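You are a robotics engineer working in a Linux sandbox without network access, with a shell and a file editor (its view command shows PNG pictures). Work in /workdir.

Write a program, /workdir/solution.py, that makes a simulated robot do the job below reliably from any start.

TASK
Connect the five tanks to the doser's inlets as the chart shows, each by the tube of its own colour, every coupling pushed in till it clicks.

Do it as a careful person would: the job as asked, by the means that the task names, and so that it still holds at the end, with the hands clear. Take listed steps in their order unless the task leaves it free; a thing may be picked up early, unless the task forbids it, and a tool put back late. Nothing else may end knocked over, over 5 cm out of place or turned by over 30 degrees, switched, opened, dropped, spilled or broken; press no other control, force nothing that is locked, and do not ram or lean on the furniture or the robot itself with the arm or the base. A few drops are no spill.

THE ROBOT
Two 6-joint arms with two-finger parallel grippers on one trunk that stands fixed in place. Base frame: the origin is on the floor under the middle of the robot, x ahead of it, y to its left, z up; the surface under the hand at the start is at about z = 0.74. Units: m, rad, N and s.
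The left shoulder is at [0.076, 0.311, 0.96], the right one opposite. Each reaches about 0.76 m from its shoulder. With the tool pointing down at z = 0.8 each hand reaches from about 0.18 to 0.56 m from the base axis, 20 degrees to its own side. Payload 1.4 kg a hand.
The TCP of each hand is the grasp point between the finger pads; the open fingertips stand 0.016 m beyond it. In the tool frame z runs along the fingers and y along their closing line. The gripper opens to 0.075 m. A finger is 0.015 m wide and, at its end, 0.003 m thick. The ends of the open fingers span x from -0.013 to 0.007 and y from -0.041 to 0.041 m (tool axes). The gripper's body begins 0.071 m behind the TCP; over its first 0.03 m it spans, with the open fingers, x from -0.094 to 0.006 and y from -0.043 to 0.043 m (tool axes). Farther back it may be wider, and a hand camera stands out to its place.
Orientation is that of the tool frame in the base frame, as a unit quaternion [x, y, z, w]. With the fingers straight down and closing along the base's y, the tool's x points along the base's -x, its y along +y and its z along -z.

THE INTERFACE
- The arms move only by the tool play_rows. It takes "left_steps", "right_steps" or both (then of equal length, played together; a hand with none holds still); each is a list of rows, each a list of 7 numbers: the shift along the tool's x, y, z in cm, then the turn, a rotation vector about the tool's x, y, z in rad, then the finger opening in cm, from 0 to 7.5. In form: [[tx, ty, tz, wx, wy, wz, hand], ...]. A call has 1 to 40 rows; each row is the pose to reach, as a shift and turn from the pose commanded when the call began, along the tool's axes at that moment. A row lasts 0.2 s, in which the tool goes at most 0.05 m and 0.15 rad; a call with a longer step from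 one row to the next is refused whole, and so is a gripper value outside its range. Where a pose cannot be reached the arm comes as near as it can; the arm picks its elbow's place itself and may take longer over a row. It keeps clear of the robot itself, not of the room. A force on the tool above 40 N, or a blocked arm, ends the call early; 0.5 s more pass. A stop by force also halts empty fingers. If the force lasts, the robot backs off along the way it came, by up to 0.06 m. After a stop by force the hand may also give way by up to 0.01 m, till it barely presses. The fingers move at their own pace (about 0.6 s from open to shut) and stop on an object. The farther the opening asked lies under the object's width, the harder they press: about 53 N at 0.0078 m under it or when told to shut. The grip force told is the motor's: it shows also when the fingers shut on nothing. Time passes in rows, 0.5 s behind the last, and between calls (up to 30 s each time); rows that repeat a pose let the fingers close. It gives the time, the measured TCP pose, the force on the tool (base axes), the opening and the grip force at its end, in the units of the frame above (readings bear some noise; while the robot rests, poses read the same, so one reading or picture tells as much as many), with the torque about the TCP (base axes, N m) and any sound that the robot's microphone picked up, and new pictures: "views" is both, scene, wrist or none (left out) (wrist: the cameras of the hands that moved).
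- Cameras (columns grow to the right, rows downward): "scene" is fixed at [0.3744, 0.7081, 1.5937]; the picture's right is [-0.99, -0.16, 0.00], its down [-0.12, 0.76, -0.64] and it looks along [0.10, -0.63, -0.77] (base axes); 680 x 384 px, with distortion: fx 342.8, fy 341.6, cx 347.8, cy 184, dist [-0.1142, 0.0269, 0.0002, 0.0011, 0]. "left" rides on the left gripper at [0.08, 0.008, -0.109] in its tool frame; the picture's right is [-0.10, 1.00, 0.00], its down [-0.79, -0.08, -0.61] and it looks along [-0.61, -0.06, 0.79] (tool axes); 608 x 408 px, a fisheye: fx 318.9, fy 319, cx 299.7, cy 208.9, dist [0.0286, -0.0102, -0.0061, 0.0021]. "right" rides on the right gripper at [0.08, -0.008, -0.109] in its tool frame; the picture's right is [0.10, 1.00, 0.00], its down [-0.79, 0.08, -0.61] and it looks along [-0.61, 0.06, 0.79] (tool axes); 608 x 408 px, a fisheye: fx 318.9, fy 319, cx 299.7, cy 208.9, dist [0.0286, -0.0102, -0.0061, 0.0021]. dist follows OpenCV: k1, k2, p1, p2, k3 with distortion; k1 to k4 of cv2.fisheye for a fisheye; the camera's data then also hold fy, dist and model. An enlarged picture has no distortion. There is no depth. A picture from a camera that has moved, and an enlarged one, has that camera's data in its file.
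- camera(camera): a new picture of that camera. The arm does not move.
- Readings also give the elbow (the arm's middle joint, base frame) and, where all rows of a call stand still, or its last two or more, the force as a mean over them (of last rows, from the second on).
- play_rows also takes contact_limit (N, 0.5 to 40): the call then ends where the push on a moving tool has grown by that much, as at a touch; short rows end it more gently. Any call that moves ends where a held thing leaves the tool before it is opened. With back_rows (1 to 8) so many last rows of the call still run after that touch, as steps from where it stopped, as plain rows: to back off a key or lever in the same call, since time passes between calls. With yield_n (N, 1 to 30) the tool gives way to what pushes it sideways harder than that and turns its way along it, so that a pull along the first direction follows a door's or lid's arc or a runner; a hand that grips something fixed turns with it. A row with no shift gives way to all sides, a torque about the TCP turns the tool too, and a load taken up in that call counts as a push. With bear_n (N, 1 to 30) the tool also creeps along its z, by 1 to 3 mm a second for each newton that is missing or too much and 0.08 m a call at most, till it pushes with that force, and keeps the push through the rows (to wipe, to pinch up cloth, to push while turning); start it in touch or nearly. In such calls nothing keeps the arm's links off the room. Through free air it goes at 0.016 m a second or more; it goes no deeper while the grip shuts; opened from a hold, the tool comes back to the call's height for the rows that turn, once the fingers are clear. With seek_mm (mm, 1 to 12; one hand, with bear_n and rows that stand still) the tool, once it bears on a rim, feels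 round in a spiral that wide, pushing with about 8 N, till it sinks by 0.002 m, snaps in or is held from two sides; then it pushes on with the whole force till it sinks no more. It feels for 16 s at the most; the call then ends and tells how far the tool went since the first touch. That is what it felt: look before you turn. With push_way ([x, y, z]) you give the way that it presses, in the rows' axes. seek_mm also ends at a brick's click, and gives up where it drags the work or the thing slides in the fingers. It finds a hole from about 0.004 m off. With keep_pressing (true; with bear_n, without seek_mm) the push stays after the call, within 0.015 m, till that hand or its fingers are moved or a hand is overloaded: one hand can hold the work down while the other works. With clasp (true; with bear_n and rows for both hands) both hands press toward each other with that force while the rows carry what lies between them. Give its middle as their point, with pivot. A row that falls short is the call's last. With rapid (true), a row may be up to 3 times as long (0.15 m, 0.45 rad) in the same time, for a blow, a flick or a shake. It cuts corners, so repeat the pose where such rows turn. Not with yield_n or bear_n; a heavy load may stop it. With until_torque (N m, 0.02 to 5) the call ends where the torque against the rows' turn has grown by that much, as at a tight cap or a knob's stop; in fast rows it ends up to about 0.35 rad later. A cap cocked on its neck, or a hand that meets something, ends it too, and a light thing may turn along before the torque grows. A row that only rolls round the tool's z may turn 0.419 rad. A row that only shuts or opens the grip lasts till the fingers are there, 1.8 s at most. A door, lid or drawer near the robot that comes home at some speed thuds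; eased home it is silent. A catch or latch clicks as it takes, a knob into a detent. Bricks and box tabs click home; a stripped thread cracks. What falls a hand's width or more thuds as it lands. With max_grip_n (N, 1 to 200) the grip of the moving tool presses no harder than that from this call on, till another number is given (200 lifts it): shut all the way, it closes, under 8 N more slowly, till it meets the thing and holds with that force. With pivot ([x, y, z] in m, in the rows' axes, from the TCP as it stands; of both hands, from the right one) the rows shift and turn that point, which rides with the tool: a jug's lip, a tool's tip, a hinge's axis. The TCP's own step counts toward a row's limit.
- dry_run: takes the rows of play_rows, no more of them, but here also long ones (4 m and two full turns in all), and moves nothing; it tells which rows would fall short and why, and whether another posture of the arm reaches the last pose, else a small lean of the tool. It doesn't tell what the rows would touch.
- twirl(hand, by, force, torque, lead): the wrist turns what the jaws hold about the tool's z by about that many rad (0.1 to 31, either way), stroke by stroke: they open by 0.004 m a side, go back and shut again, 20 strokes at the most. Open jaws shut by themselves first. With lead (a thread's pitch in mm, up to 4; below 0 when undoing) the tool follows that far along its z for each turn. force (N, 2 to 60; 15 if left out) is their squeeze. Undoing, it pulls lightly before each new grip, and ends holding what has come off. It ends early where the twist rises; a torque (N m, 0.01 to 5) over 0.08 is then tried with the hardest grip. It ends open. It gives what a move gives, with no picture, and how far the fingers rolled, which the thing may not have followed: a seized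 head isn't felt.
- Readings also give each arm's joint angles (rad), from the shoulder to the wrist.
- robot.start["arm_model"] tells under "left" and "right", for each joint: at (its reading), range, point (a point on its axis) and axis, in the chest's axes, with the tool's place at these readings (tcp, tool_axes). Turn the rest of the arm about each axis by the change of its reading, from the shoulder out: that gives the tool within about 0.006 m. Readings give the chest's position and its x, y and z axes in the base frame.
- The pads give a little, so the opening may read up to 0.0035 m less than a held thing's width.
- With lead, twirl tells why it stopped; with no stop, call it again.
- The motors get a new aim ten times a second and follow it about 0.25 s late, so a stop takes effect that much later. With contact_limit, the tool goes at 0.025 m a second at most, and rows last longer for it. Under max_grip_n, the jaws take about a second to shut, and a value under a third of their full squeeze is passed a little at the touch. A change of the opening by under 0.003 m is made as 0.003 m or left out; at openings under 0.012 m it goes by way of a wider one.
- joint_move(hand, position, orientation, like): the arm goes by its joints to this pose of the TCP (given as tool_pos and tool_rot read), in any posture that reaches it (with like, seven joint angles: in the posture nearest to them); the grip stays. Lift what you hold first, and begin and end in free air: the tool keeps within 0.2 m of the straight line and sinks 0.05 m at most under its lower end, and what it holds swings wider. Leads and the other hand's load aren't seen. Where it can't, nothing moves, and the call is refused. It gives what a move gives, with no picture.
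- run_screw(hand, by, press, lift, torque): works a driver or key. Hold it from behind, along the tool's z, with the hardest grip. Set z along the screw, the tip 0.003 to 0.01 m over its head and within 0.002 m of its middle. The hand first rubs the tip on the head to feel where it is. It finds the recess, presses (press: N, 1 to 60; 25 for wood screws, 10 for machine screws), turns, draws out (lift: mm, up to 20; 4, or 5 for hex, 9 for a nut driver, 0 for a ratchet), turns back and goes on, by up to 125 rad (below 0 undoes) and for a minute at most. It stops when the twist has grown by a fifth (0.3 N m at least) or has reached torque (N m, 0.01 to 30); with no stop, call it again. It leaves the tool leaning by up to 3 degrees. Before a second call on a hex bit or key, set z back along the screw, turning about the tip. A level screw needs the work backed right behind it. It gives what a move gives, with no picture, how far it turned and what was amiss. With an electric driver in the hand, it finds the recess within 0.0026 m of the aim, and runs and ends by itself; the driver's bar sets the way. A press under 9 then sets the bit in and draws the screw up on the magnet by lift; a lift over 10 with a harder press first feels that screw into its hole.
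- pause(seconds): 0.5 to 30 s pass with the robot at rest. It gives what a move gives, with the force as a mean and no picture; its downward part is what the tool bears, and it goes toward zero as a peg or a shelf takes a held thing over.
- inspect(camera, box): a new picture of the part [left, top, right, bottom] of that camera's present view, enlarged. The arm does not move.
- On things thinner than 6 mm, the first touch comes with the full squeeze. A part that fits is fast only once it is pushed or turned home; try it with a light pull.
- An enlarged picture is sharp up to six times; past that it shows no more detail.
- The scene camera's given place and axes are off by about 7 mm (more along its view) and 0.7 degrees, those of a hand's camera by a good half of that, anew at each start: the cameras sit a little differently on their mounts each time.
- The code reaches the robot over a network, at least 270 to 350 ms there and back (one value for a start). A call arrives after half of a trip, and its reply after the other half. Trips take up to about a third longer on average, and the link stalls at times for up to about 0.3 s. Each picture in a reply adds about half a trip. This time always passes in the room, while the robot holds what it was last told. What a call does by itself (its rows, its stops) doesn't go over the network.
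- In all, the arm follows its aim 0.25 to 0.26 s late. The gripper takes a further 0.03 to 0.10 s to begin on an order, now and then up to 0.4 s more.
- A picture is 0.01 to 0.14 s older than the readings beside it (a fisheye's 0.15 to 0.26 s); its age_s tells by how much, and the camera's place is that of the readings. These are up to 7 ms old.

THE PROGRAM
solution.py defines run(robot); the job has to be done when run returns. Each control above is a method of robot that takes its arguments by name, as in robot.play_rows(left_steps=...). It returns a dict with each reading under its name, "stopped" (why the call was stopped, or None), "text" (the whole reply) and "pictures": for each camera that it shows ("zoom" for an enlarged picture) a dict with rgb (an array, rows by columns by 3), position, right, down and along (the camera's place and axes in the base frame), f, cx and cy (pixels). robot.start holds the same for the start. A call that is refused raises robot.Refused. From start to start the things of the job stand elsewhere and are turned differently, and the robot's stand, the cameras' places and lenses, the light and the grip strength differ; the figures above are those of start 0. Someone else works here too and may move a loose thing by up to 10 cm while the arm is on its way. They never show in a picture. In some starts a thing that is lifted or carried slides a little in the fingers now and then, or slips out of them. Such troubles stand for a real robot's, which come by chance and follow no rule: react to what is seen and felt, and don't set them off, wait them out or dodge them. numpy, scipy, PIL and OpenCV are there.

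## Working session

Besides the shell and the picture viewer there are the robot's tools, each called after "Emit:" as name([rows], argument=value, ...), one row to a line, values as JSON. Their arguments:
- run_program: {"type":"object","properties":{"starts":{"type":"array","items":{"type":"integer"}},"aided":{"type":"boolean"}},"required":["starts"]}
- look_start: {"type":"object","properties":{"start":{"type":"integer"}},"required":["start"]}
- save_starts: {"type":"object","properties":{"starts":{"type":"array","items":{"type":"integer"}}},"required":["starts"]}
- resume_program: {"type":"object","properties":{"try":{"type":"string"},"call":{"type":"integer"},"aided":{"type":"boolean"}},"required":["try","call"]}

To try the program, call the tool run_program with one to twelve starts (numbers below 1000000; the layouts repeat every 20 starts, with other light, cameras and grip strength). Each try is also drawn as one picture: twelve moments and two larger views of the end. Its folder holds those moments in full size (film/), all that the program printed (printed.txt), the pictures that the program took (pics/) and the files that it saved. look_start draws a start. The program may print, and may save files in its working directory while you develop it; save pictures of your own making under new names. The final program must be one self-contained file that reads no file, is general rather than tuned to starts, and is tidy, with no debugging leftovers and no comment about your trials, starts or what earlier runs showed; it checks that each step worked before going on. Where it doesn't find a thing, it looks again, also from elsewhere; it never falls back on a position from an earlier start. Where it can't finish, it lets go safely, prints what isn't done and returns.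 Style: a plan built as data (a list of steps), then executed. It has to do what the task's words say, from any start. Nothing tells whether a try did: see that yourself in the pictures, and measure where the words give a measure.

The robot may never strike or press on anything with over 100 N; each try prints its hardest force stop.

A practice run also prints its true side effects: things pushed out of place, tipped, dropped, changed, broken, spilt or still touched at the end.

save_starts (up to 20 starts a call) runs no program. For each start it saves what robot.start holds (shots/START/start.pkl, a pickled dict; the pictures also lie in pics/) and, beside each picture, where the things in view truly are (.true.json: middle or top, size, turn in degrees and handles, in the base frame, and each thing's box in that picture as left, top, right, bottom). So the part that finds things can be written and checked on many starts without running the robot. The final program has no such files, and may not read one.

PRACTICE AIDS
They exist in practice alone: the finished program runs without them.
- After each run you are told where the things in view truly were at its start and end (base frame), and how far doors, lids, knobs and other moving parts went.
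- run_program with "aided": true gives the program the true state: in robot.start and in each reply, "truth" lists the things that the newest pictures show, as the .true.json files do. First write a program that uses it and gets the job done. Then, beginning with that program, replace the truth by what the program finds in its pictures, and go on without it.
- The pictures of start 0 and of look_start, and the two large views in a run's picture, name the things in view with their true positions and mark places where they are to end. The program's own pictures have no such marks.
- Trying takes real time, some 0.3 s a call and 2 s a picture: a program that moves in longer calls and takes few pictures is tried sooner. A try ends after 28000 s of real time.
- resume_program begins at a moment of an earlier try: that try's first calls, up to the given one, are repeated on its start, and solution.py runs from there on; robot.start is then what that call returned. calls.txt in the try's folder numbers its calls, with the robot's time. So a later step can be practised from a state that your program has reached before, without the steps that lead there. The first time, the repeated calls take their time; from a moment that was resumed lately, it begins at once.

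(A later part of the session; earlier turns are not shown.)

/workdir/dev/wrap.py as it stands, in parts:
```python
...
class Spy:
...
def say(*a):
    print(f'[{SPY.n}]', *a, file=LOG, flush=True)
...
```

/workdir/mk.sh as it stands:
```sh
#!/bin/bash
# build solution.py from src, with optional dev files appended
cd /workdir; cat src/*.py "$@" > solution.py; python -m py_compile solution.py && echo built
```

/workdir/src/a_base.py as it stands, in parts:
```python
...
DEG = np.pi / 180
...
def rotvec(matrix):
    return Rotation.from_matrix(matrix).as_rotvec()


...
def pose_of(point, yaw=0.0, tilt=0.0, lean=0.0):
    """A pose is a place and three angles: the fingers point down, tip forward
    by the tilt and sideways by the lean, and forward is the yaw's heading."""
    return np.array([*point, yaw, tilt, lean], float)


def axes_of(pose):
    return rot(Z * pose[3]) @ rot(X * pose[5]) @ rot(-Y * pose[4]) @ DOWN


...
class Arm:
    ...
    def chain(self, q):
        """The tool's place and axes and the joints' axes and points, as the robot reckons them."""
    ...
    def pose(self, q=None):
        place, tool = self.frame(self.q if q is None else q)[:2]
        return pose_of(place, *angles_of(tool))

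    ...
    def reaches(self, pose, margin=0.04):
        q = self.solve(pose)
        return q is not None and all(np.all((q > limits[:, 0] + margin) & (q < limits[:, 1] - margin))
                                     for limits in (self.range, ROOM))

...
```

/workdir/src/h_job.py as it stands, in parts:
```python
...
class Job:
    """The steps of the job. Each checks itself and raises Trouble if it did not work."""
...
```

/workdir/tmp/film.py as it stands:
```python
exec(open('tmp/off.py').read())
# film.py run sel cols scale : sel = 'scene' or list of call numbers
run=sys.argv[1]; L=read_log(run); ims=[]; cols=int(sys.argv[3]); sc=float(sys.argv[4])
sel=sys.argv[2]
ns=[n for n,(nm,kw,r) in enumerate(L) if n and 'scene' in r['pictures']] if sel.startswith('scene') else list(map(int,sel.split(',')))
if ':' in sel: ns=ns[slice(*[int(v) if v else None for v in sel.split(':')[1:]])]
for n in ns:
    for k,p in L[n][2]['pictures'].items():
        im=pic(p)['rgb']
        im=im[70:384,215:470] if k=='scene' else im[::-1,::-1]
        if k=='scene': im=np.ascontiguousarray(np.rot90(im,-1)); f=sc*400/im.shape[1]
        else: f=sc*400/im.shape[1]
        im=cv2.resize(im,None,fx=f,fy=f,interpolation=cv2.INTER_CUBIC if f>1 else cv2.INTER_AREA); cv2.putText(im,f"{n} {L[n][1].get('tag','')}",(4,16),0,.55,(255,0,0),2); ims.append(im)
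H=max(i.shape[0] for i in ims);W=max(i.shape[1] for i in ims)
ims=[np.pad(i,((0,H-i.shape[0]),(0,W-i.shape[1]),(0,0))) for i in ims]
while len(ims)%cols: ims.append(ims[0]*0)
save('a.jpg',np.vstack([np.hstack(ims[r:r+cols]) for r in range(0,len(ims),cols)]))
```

```bash
cd /workdir && for s in 10 5 12; do echo "--- $s"; grep -E "press|hole|!!|END|choose|resting" runs/019_start$s/dev.txt | sed 's/np.int64//g' | cut -c1-150 | tail -n 48; done
```

```text
--- 10
[87] !! ['heard: snap']
[87] press 24 True aim [472.3 414.  794.6] at [471.5 415.1 792.9] [-4.7  0.1  4.5]
[88] press 20 False aim [472.3 414.  794.6] at [472.  415.3 792.7] [-4.5 -0.2  4.1]
[93] press 7 False aim [459.   31.6 777.9] at [461.7  31.1 779.6] [-6.9 -1.5  0.1]
[94] press 7 False aim [461.7  31.5 777.9] at [461.5  29.6 778.1] [-9.4 -1.4  1. ]
[95] sight_hole [461.4  27.5 791.3]
[96] press 7 False aim [463.4  27.5 791.3] at [465.5  27.5 791.9] [-5.8  0.5 -0.9]
[97] !! ['heard: snap', 'stopped in row 8 (right hand): the force on the tool passed its limit at 40 N (the readings are from after the stop); the com
[97] press 24 True aim [474.4  27.5 791.3] at [474.5  28.4 791.3] [0.5 1.1 0.2]
[98] press 20 False aim [474.4  27.5 791.3] at [474.2  28.7 790.5] [-4.1 -1.2  2.5]
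[106] choose ['blue [277 384] yaw 91 reach 0  t47 l0 o33 c-1.0', 'blue [ 302 -196] yaw -85 reach 0  t0 l0 o33 c0.0'] {'red': ((0), 593), 'yellow': ((1
[126] resting_place blue [ 337 -392] yaw -90 reach 0  t47 l0 o34 c0.0
[152] press 7 False aim [459.1 312.9 777.8] at [457.  314.3 772.1] [-9.5  0.   1.5]
[153] press 7 False aim [457.  312.9 777.8] at [456.7 315.1 774.1] [-6.9 -0.6 -0.2]
[154] sight_hole [456.7 312.7 795.2]
[155] press 7 False aim [458.7 312.7 795.2] at [461.4 313.  794.5] [-7.3  0.1 -0.3]
[156] !! ['heard: snap']
[156] press 24 True aim [469.7 312.7 795.2] at [469.8 313.5 792.9] [-3.7 -0.4  4.8]
[157] press 20 False aim [469.7 312.7 795.2] at [469.8 313.7 793. ] [-6.2  0.1  6.7]
[162] press 7 False aim [460.8 -68.5 777.9] at [459.9 -72.4 776.2] [-9.8 -1.7  1.8]
[163] sight_hole [459.9 -72.9 791.9]
[164] press 7 False aim [461.9 -72.9 791.9] at [459.7 -76.6 789.5] [-10.    0.    0.6]
[165] press 7 False aim [462.  -70.2 793.6] at [463.2 -72.5 793. ] [-6.4  0.1 -3.1]
[166] press 7 False aim [462.  -70.5 792.8] at [463.3 -72.1 792. ] [-6.1 -1.  -1.1]
[167] press 7 False aim [461.9 -71.1 795.2] at [461.5 -72.8 793.4] [-6.3  1.2 -2.3]
[168] press 7 False aim [461.9 -71.1 790.9] at [460.2 -74.8 788.8] [-9.8 -0.4  1.4]
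[169] press 7 False aim [462.  -67.2 793.9] at [463.5 -71.7 792.8] [-6.4 -0.2 -2.4]
[170] !! ['heard: snap']
[170] press 24 True aim [473.  -67.3 793.9] at [472.3 -70.3 791.7] [ 1.2  0.3 -2.9]
[171] press 20 False aim [473.  -67.3 793.9] at [472.2 -70.7 791.2] [-1.6 -1.1  2.1]
[179] choose ['purple [319 516] yaw 90 reach 0  t47 l0 o33 c-1.0', 'purple [309 -65] yaw -93 reach 0 F t0 l-0 o33 c0.4'] {'red': ((2), 593), 'yellow':
[199] resting_place purple [ 337 -392] yaw -90 reach 0  t47 l0 o34 c0.0
[225] press 7 False aim [456.5 208.9 777.8] at [457.7 211.2 775.1] [-8.6  0.1  0.7]
[226] sight_hole [457.7 211.9 794.4]
[227] press 7 False aim [459.7 211.9 794.4] at [462.6 212.3 794.2] [-6.8  0.6 -0.6]
[228] !! ['heard: snap']
[228] press 24 True aim [470.7 211.9 794.4] at [471.2 212.6 792.5] [-9.4  0.5  9.4]
[229] press 20 False aim [470.7 211.9 794.4] at [470.5 212.1 791.9] [-8.7  0.7  7.5]
[234] press 7 False aim [460.3 -18.5 777.9] at [460.8 -22.4 777. ] [-9.7 -0.8  0.6]
[235] sight_hole [460.8 -22.5 792.5]
[236] press 7 False aim [462.8 -22.5 792.5] at [461.2 -27.3 791. ] [-10.   -0.8   1.4]
[237] press 7 False aim [462.8 -19.1 793.5] at [464.8 -22.  792.4] [-6.1  0.3 -0.1]
[238] !! ['heard: snap']
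[238] press 24 True aim [473.8 -19.1 793.5] at [472.8 -19.9 790.8] [-1.3 -2.  -0.7]
[239] press 20 False aim [473.8 -19.1 793.5] at [473.7 -21.2 791.1] [-3.9 -1.5  1.7]
[247] choose ['yellow [417 168] yaw 90 reach 16 F t0 l10 o23 c4.6', 'yellow [ 423 -265] yaw -91 reach 0  t0 l0 o33 c0.0'] {'red': ((0), 596), 'yellow'
[267] resting_place yellow [317 567] yaw 90 reach 0  t47 l0 o34 c0.0
[276] END the yellow coupling is not where it was
--- 5
[21] choose ['yellow [414 440] yaw 92 reach 0  t0 l-0 o33 c0.4', 'yellow [ 423 -144] yaw -88 reach 0  t0 l10 o33 c1.0'] {'red': ((0), 591), 'yellow': 
[40] resting_place yellow [345 543] yaw 90 reach 0  t47 l0 o34 c0.0
[57] resting_place yellow [ 345 -396] yaw -90 reach 0  t47 l0 o34 c0.0
[81] press 7 False aim [469.4 360.9 778.1] at [471.4 360.1 779.9] [-8.2  0.   0.9]
[82] press 7 False aim [471.4 360.9 778.1] at [471.3 360.4 777. ] [-8.9  0.4  0.6]
[83] sight_hole [471.3 360.3 785.9]
[84] press 7 False aim [473.3 360.3 785.9] at [473.4 359.8 785.6] [-5.7 -0.3 -2.6]
[85] press 7 False aim [473.3 360.7 786. ] at [474.9 359.9 786.4] [-5.2 -0.2 -1.4]
[86] !! ['heard: snap']
[86] press 24 True aim [484.3 360.6 786. ] at [483.4 359.4 784.5] [-4.7 -0.4  5.3]
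[87] press 20 False aim [484.3 360.6 786. ] at [483.3 360.7 784.5] [-5.5 -1.3  5.2]
[92] press 7 False aim [467.6  78.5 777.8] at [470.5  74.3 780.7] [-7.2 -1.8  1.1]
[93] press 7 False aim [470.6  78.5 777.8] at [470.8  76.2 779.7] [-8.4 -1.9 -0.1]
[94] sight_hole [470.8  73.7 790.4]
[95] press 7 False aim [472.8  73.7 790.4] at [474.8  74.3 790.7] [-6.7 -2.3 -2. ]
[96] !! ['heard: snap']
[96] press 24 True aim [483.8  73.6 790.4] at [483.2  75.3 790. ] [ 0.7  0.  -0.9]
[97] press 20 False aim [483.8  73.6 790.4] at [483.   75.7 789.7] [-1.1 -0.3  0.3]
[105] choose ['red [361 472] yaw 91 reach 0  t47 l0 o32 c-1.0', 'red [382 -72] yaw -86 reach 4 F t0 l-0 o15 c2.0'] {'red': ((0), 592), 'green': ((0), 
[125] resting_place red [ 345 -396] yaw -90 reach 0  t47 l0 o34 c0.0
[147] press 7 False aim [470.7 256.9 778.1] at [469.2 256.8 775.6] [-8.2  1.  -0.4]
[148] sight_hole [469.2 257.1 785.5]
[149] press 7 False aim [471.2 257.1 785.5] at [471.5 256.2 786.1] [-5.2 -1.  -2.6]
[150] press 7 False aim [471.2 257.8 785. ] at [471.1 256.8 784.7] [-10.8  -1.4   5.6]
[151] press 7 False aim [471.2 258.  785.5] at [472.  256.6 786.1] [-5.8 -0.1 -2.4]
[152] press 7 False aim [471.2 258.3 787.6] at [470.5 256.7 786.8] [-6.4 -0.3 -1.3]
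[153] press 7 False aim [471.2 258.6 783.4] at [469.1 258.8 781.2] [-8.6 -0.6  0.2]
[154] press 7 False aim [471.2 260.  787.1] at [471.1 256.6 785.9] [-5.7 -0.8 -2.1]
[155] press 7 False aim [471.2 257.1 786.8] at [471.8 256.6 785.8] [-5.8  0.6 -1.9]
[156] press 7 False aim [471.2 258.2 791.6] at [469.8 257.4 789. ] [-6.3 -0.4 -1.5]
[157] press 7 False aim [471.2 258.  782.6] at [468.7 257.5 779.9] [-8.6 -1.7  0.6]
[157] END the red coupling does not enter the rack
--- 12
[93] press 24 True aim [469.3 230.1 791.9] at [469.  227.4 790.7] [-6.2  0.5  7.4]
[94] press 20 False aim [469.3 230.1 791.9] at [468.5 227.4 790.5] [-2.7 -1.2  2.2]
[99] press 7 False aim [458.2 -59.7 777.8] at [457.5 -61.  776.1] [-9.1 -0.9  0. ]
[100] sight_hole [457.5 -60.3 791.6]
[101] press 7 False aim [459.5 -60.3 791.6] at [460.7 -60.3 791. ] [-6.5  0.2 -0.4]
[102] press 7 False aim [459.5 -60.4 792. ] at [460.  -59.7 791.6] [-7.1  0.6 -2.8]
[103] press 7 False aim [459.5 -60.8 792.1] at [460.3 -60.1 790.6] [-5.4 -0.5 -0.7]
[104] press 7 False aim [459.5 -60.9 795.3] at [458.8 -60.2 792. ] [-6.6 -0.5 -1.1]
[105] press 7 False aim [459.5 -61.  791.8] at [461.1 -60.  791.4] [-6.1 -0.8 -0.7]
[106] !! ['heard: snap']
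[106] press 24 True aim [470.5 -60.9 791.8] at [469.6 -59.5 790. ] [-3.3 -1.8  3.4]
[107] press 20 False aim [470.5 -60.9 791.8] at [469.4 -59.1 790.4] [-0.1 -0.6  0.7]
[115] choose ['red [372 351] yaw 89 reach 0  t0 l-0 o33 c0.0', 'red [ 380 -231] yaw -86 reach 0  t0 l0 o27 c0.0'] {'red': ((0), 590), 'green': ((0), 5
[134] resting_place red [335 405] yaw 90 reach 0  t47 l0 o34 c0.0
[153] resting_place red [ 335 -394] yaw -90 reach 0  t47 l0 o34 c0.0
[178] press 7 False aim [457.1 119.7 778. ] at [457.7 120.6 778.1] [-8.   1.2 -0.3]
[179] sight_hole [457.7 123.3 792. ]
[180] press 7 False aim [459.7 123.3 792. ] at [460.8 123.7 792.2] [-4.2 -1.2 -0.6]
[181] press 7 False aim [459.7 123.  791.9] at [461.8 123.9 792.3] [-7.1  0.3 -0.2]
[182] !! ['heard: snap']
[182] press 24 True aim [470.7 123.1 791.9] at [470.  123.5 790.5] [-3.4 -1.   1.9]
[183] press 20 False aim [470.7 123.1 791.9] at [470.  123.4 790.3] [-4.7  1.   3.4]
[188] press 7 False aim [ 459.4 -259.7  777.8] at [ 457.8 -261.7  772.9] [-6.8 -0.5 -0.3]
[189] sight_hole [ 457.8 -259.7  791.6]
[190] press 7 False aim [ 459.8 -259.7  791.6] at [ 461.3 -258.8  791.6] [-5.9 -0.1 -1.7]
[191] press 7 False aim [ 459.8 -260.3  791.6] at [ 462.7 -259.8  792. ] [-8.   0.6 -0.1]
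[192] press 24 False aim [ 470.8 -260.2  791.6] at [ 466.4 -258.9  790.1] [-10.3   0.    9.6]
[193] !! ['heard: snap']
[193] press 28 True aim [ 470.8 -260.2  791.6] at [ 470.4 -258.7  790.1] [-6.7 -0.3  7.4]
[194] press 20 False aim [ 470.8 -260.2  791.6] at [ 471.1 -259.2  790. ] [-10.4   0.    9.3]
[202] choose ['green [337 253] yaw 90 reach 0  t0 l-0 o33 c0.0', 'green [ 295 -315] yaw -113 reach 0  t0 l0 o33 c0.0'] {'green': ((0), 588), 'blue': (
[222] resting_place green [335 405] yaw 90 reach 0  t47 l0 o34 c0.0
[240] resting_place green [ 335 -394] yaw -90 reach 0  t47 l0 o34 c0.0
[266] press 7 False aim [456.5 275.7 778. ] at [455.3 275.2 775.7] [-9.5 -0.5  0.8]
[267] sight_hole [455.3 278.5 792.6]
[268] press 7 False aim [457.3 278.5 792.6] at [458.9 279.  792.8] [-5.7 -0.4 -2.6]
[269] !! ['heard: snap']
[269] press 24 True aim [468.3 278.6 792.6] at [468.1 277.6 790.6] [-4.6 -0.1  3. ]
[270] press 20 False aim [468.3 278.6 792.6] at [468.6 278.9 790.9] [-6.2 -0.9  7.3]
[275] press 7 False aim [ 456.4 -109.8  777.8] at [ 457.  -108.7  777.3] [-7.5  0.2 -0.9]
[276] sight_hole [ 457.  -109.7  791.4]
[277] press 7 False aim [ 459.  -109.7  791.4] at [ 461.6 -109.5  791.6] [-6.6  0.3 -0.9]
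[278] !! ['heard: snap']
[278] press 24 True aim [ 470.  -109.6  791.4] at [ 470.1 -108.8  790. ] [-3.7 -1.8  2.4]
[279] press 20 False aim [ 470.  -109.6  791.4] at [ 470.5 -108.7  790.9] [-2.5  0.   1.9]
[287] choose ['blue [280  96] yaw 93 reach 5 F t0 l0 o12 c5.4', 'blue [ 398 -429] yaw -75 reach 0  t47 l0 o33 c-1.0'] {'blue': ((0), 596), 'purple': (
[307] resting_place blue [335 405] yaw 90 reach 0  t47 l0 o34 c0.0
[319] END the blue tube has moved
```

```bash
cd /workdir && python tmp/film.py 019_start10 scene:-4 4 1.0 && cp tmp/a.jpg tmp/b.jpg && python tmp/film.py 019_start12 scene:-4 4 1.0 && python -c "
import cv2,numpy as np
cv2.imwrite('/workdir/tmp/a.jpg',np.vstack([cv2.imread('/workdir/tmp/b.jpg'),cv2.imread('/workdir/tmp/a.jpg')]))"; tail -n 14 runs/019_start12/dev.txt | cut -c1-170
```

```text
[279] press 20 False aim [ 470.  -109.6  791.4] at [ 470.5 -108.7  790.9] [-2.5  0.   1.9]
[287] choose ['blue [280  96] yaw 93 reach 5 F t0 l0 o12 c5.4', 'blue [ 398 -429] yaw -75 reach 0  t47 l0 o33 c-1.0'] {'blue': (np.int64(0), 596), 'purple': (np.int64(1),
[287] == take
[290] sight_tube l [1.7 0.1 0. ] 0
[291] sight_sleeve r [ 395.6 -426.4  748.3] -78 true ([392, -435, 748], 11.0, 90)
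[295] sight_tube l [0.2 0.  0. ] 0
[296] sight_sleeve r [ 395.  -427.2  748.4] -79 true ([392, -435, 748], 11.0, 90)
[301] grip [('l', 0.0032, array([279.3,  98.9, 755.6]), np.float64(0.1)), ('r', 0.0134, array([ 392.4, -417.3,  754. ]), np.float64(47.8))]
[303] == lift
[307] == regrasp
[307] resting_place blue [335 405] yaw 90 reach 0  t47 l0 o34 c0.0
[316] sight_sleeve l [355.4 391.6 747.7] 74 true ([358, 386, 748], -45.0, 90)
[319] sight_sleeve l [352.  394.  750.1] 46 true ([358, 386, 748], -45.0, 90)
[319] END the blue tube has moved
```

View /workdir/tmp/a.jpg

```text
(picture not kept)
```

```bash
cd /workdir && python tmp/film.py 019_start10 scene:-3: 3 1.1 && cp tmp/a.jpg tmp/b.jpg && python tmp/film.py 019_start12 scene:-3: 3 1.1 && python -c "
import cv2,numpy as np
cv2.imwrite('/workdir/tmp/a.jpg',np.vstack([cv2.imread('/workdir/tmp/b.jpg'),cv2.imread('/workdir/tmp/a.jpg')]))"; ls runs/019_start10/film; tail -n 12 runs/019_start10/dev.txt | cut -c1-170
```

```text
00_0s.png
01_38s.png
02_77s.png
03_106s.png
04_142s.png
05_191s.png
06_270s.png
07_348s.png
08_411s.png
09_460s.png
10_518s.png
11_548s.png
[247] choose ['yellow [417 168] yaw 90 reach 16 F t0 l10 o23 c4.6', 'yellow [ 423 -265] yaw -91 reach 0  t0 l0 o33 c0.0'] {'red': (np.int64(0), 596), 'yellow': (np.int64(
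[247] == take
[250] sight_tube l [-1. -0.  0.] -1
[251] sight_sleeve r [ 422.4 -265.4  747.1] -91 true ([424, -262, 747], 0.0, 90)
[255] sight_tube l [-0.6  0.   0. ] -1
[256] sight_sleeve r [ 421.8 -265.5  745.3] -91 true ([424, -262, 747], 0.0, 90)
[261] grip [('l', 0.0036, array([419.1, 169.5, 756. ]), np.float64(0.3)), ('r', 0.0137, array([ 415.2, -265.2,  753.9]), np.float64(-0.3))]
[263] == lift
[267] == regrasp
[267] resting_place yellow [317 567] yaw 90 reach 0  t47 l0 o34 c0.0
[276] sight_sleeve TROUBLE the yellow coupling is not where it was
[276] END the yellow coupling is not where it was
```

View /workdir/tmp/a.jpg

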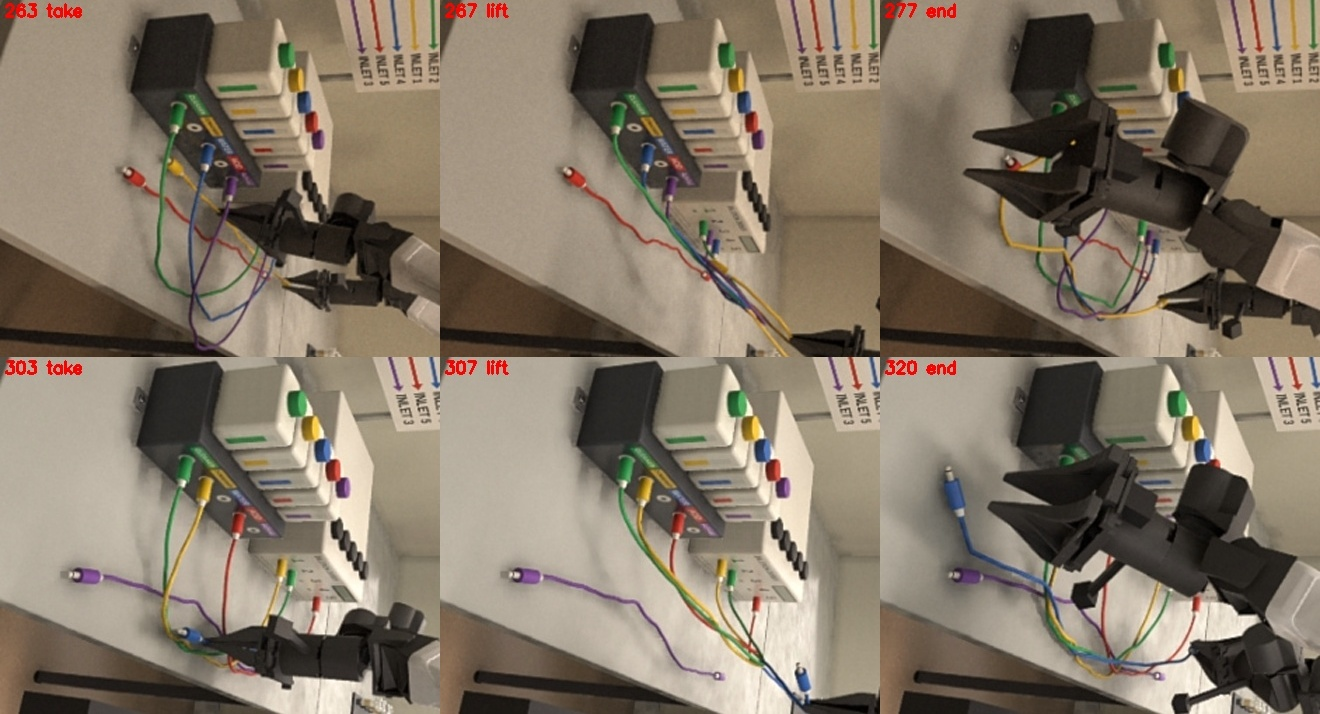

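```bash
cd /workdir && cat > dev/e15.py <<'E'
def run(robot):
    global SPY
    SPY = Spy(robot); job = Job(SPY); rig=job.rig; arm=job.arms[1]
    import re
    def rows(poses):
        place, tool = arm.chain(arm.command)[:2]
        return [np.r_[100 * (p[:3] - place) @ tool, rotvec(tool.T @ axes_of(p)), 7.5].tolist() for p in poses]
    for yaw,tilt in ((-90,0),(-60,0),(90,0),(120,0),(-60,47)):
      for z in (0.76,0.83,0.9,0.97):
        out=[]
        for y in (-0.03,-0.1,-0.17,-0.24,-0.31):
            a=pose_of([0.31,y,z],yaw*DEG,tilt*DEG); b=pose_of([0.07,y,z],yaw*DEG,tilt*DEG)
            path=list(np.linspace(arm.pose(),a,9)[1:])+list(np.linspace(a,b,25)[1:])
            t=robot.dry_run(right_steps=rows(path))['text']
            m=re.search(r'\(row (\d+): ([^;(]*)',t); k=int(m.group(1))-1 if m else None
            mine=next((p[0] for p in path[7:] if not arm.reaches(p)),0)
            out.append('-' if k is None else ('%.2f%s/%.2f'%(path[k][0],'B' if 'body' in m.group(2) else 'j',mine) if k>=7 else 'early'))
        say(yaw,tilt,z,*out)
E
./mk.sh dev/wrap.py dev/e15.py
```

```text
built
```

Emit:
run_program(starts=[10])

```text
start 10: the program ran to its end; ended at 42 s after 100 calls; force stops 0; side effects: none; picture: runs/020_start10/film.png
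truly, at the start (base frame, m): green tube middle [0.349, 0.027, 0.743]; green coupling middle [0.343, 0.32, 0.747], turned 1.0 degrees; green coupling middle [0.356, -0.266, 0.747], turned 1.0 degrees; yellow tube middle [0.423, 0.031, 0.743]; yellow coupling middle [0.423, 0.324, 0.747], turned 0.0 degrees; yellow coupling middle [0.424, -0.262, 0.747], turned 0.0 degrees; blue tube middle [0.288, 0.096, 0.743]; blue coupling middle [0.274, 0.389, 0.747], turned 3.0 degrees; blue coupling middle [0.302, -0.197, 0.747], turned 3.0 degrees; red tube middle [0.39, 0.125, 0.743]; red coupling middle [0.364, 0.417, 0.747], turned 5.0 degrees; red coupling middle [0.414, -0.167, 0.747], turned 4.0 degrees; purple tube middle [0.313, 0.226, 0.743]; purple coupling middle [0.317, 0.519, 0.747], turned -1.0 degrees; purple coupling middle [0.311, -0.067, 0.747], turned -1.0 degrees; filter column middle [0.338, -0.679, 0.782], turned -180.0 degrees
truly, at the end (base frame, m): green tube middle [0.349, 0.027, 0.743]; green coupling middle [0.343, 0.32, 0.747], turned 1.0 degrees; green coupling middle [0.356, -0.266, 0.747], turned 1.0 degrees; yellow tube middle [0.423, 0.031, 0.743]; yellow coupling middle [0.423, 0.324, 0.747], turned 0.0 degrees; yellow coupling middle [0.424, -0.262, 0.747], turned 0.0 degrees; blue tube middle [0.288, 0.096, 0.743]; blue coupling middle [0.274, 0.389, 0.747], turned 3.0 degrees; blue coupling middle [0.302, -0.197, 0.747], turned 3.0 degrees; red tube middle [0.39, 0.125, 0.743]; red coupling middle [0.364, 0.417, 0.747], turned 5.0 degrees; red coupling middle [0.414, -0.167, 0.747], turned 4.0 degrees; purple tube middle [0.313, 0.226, 0.743]; purple coupling middle [0.317, 0.519, 0.747], turned -1.0 degrees; purple coupling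 middle [0.311, -0.067, 0.747], turned -1.0 degrees; filter column middle [0.338, -0.679, 0.782], turned -180.0 degrees
```

```bash
cd /workdir && cat runs/020_start10/dev.txt
```

```text
[0] -90 0 0.76 0.31j/0.31 0.31j/0.31 0.22B/0.23 0.22B/0.25 0.22B/0.24
[0] -90 0 0.83 0.31j/0.31 0.31j/0.31 0.21j/0.23 0.21B/0.21 0.21B/0.20
[0] -90 0 0.9 0.31j/0.31 0.31j/0.31 0.21j/0.23 0.18B/0.16 0.18B/0.15
[0] -90 0 0.97 0.31j/0.31 0.31j/0.31 0.21j/0.23 0.15B/0.16 0.16B/0.15
[0] -60 0 0.76 0.21B/0.19 0.21B/0.14 0.21B/0.20 0.21B/0.22 0.21B/0.22
[0] -60 0 0.83 0.20B/0.19 0.20B/0.14 0.20B/0.16 0.20B/0.19 0.20B/0.18
[0] -60 0 0.9 0.17j/0.19 0.13j/0.14 0.13B/0.10 0.17B/0.14 0.17B/0.13
[0] -60 0 0.97 0.17j/0.19 0.13j/0.14 0.09j/0.10 0.15B/0.14 0.16B/0.13
[0] 90 0 0.76 0.22B/0.00 0.22B/0.00 0.22B/0.14 0.22B/0.22 0.22B/0.25
[0] 90 0 0.83 0.21B/0.00 0.21B/0.00 0.21B/0.00 0.21B/0.18 0.21B/0.21
[0] 90 0 0.9 - - 0.09B/0.00 0.16B/0.09 0.18B/0.16
[0] 90 0 0.97 - - - 0.14B/0.08 0.16B/0.16
[0] 120 0 0.76 0.26B/0.00 0.26B/0.00 0.26B/0.17 0.26B/0.24 0.26B/0.27
[0] 120 0 0.83 0.22B/0.00 0.22B/0.00 0.22B/0.00 0.22B/0.20 0.22B/0.23
[0] 120 0 0.9 0.07B/0.00 - - 0.17B/0.12 0.21B/0.18
[0] 120 0 0.97 0.07B/0.00 - - 0.14B/0.12 0.17B/0.18
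[0] -60 47 0.76 0.31j/0.31 0.31j/0.31 0.27j/0.29 0.25B/0.23 0.25B/0.30
[0] -60 47 0.83 0.31j/0.31 0.31j/0.31 0.27j/0.29 0.25B/0.23 0.25B/0.27
[0] -60 47 0.9 0.31j/0.31 0.31j/0.31 0.27j/0.29 0.21j/0.23 0.19B/0.16
[0] -60 47 0.97 0.31j/0.31 0.31j/0.31 0.27j/0.30 0.22j/0.23 0.18j/0.19
```

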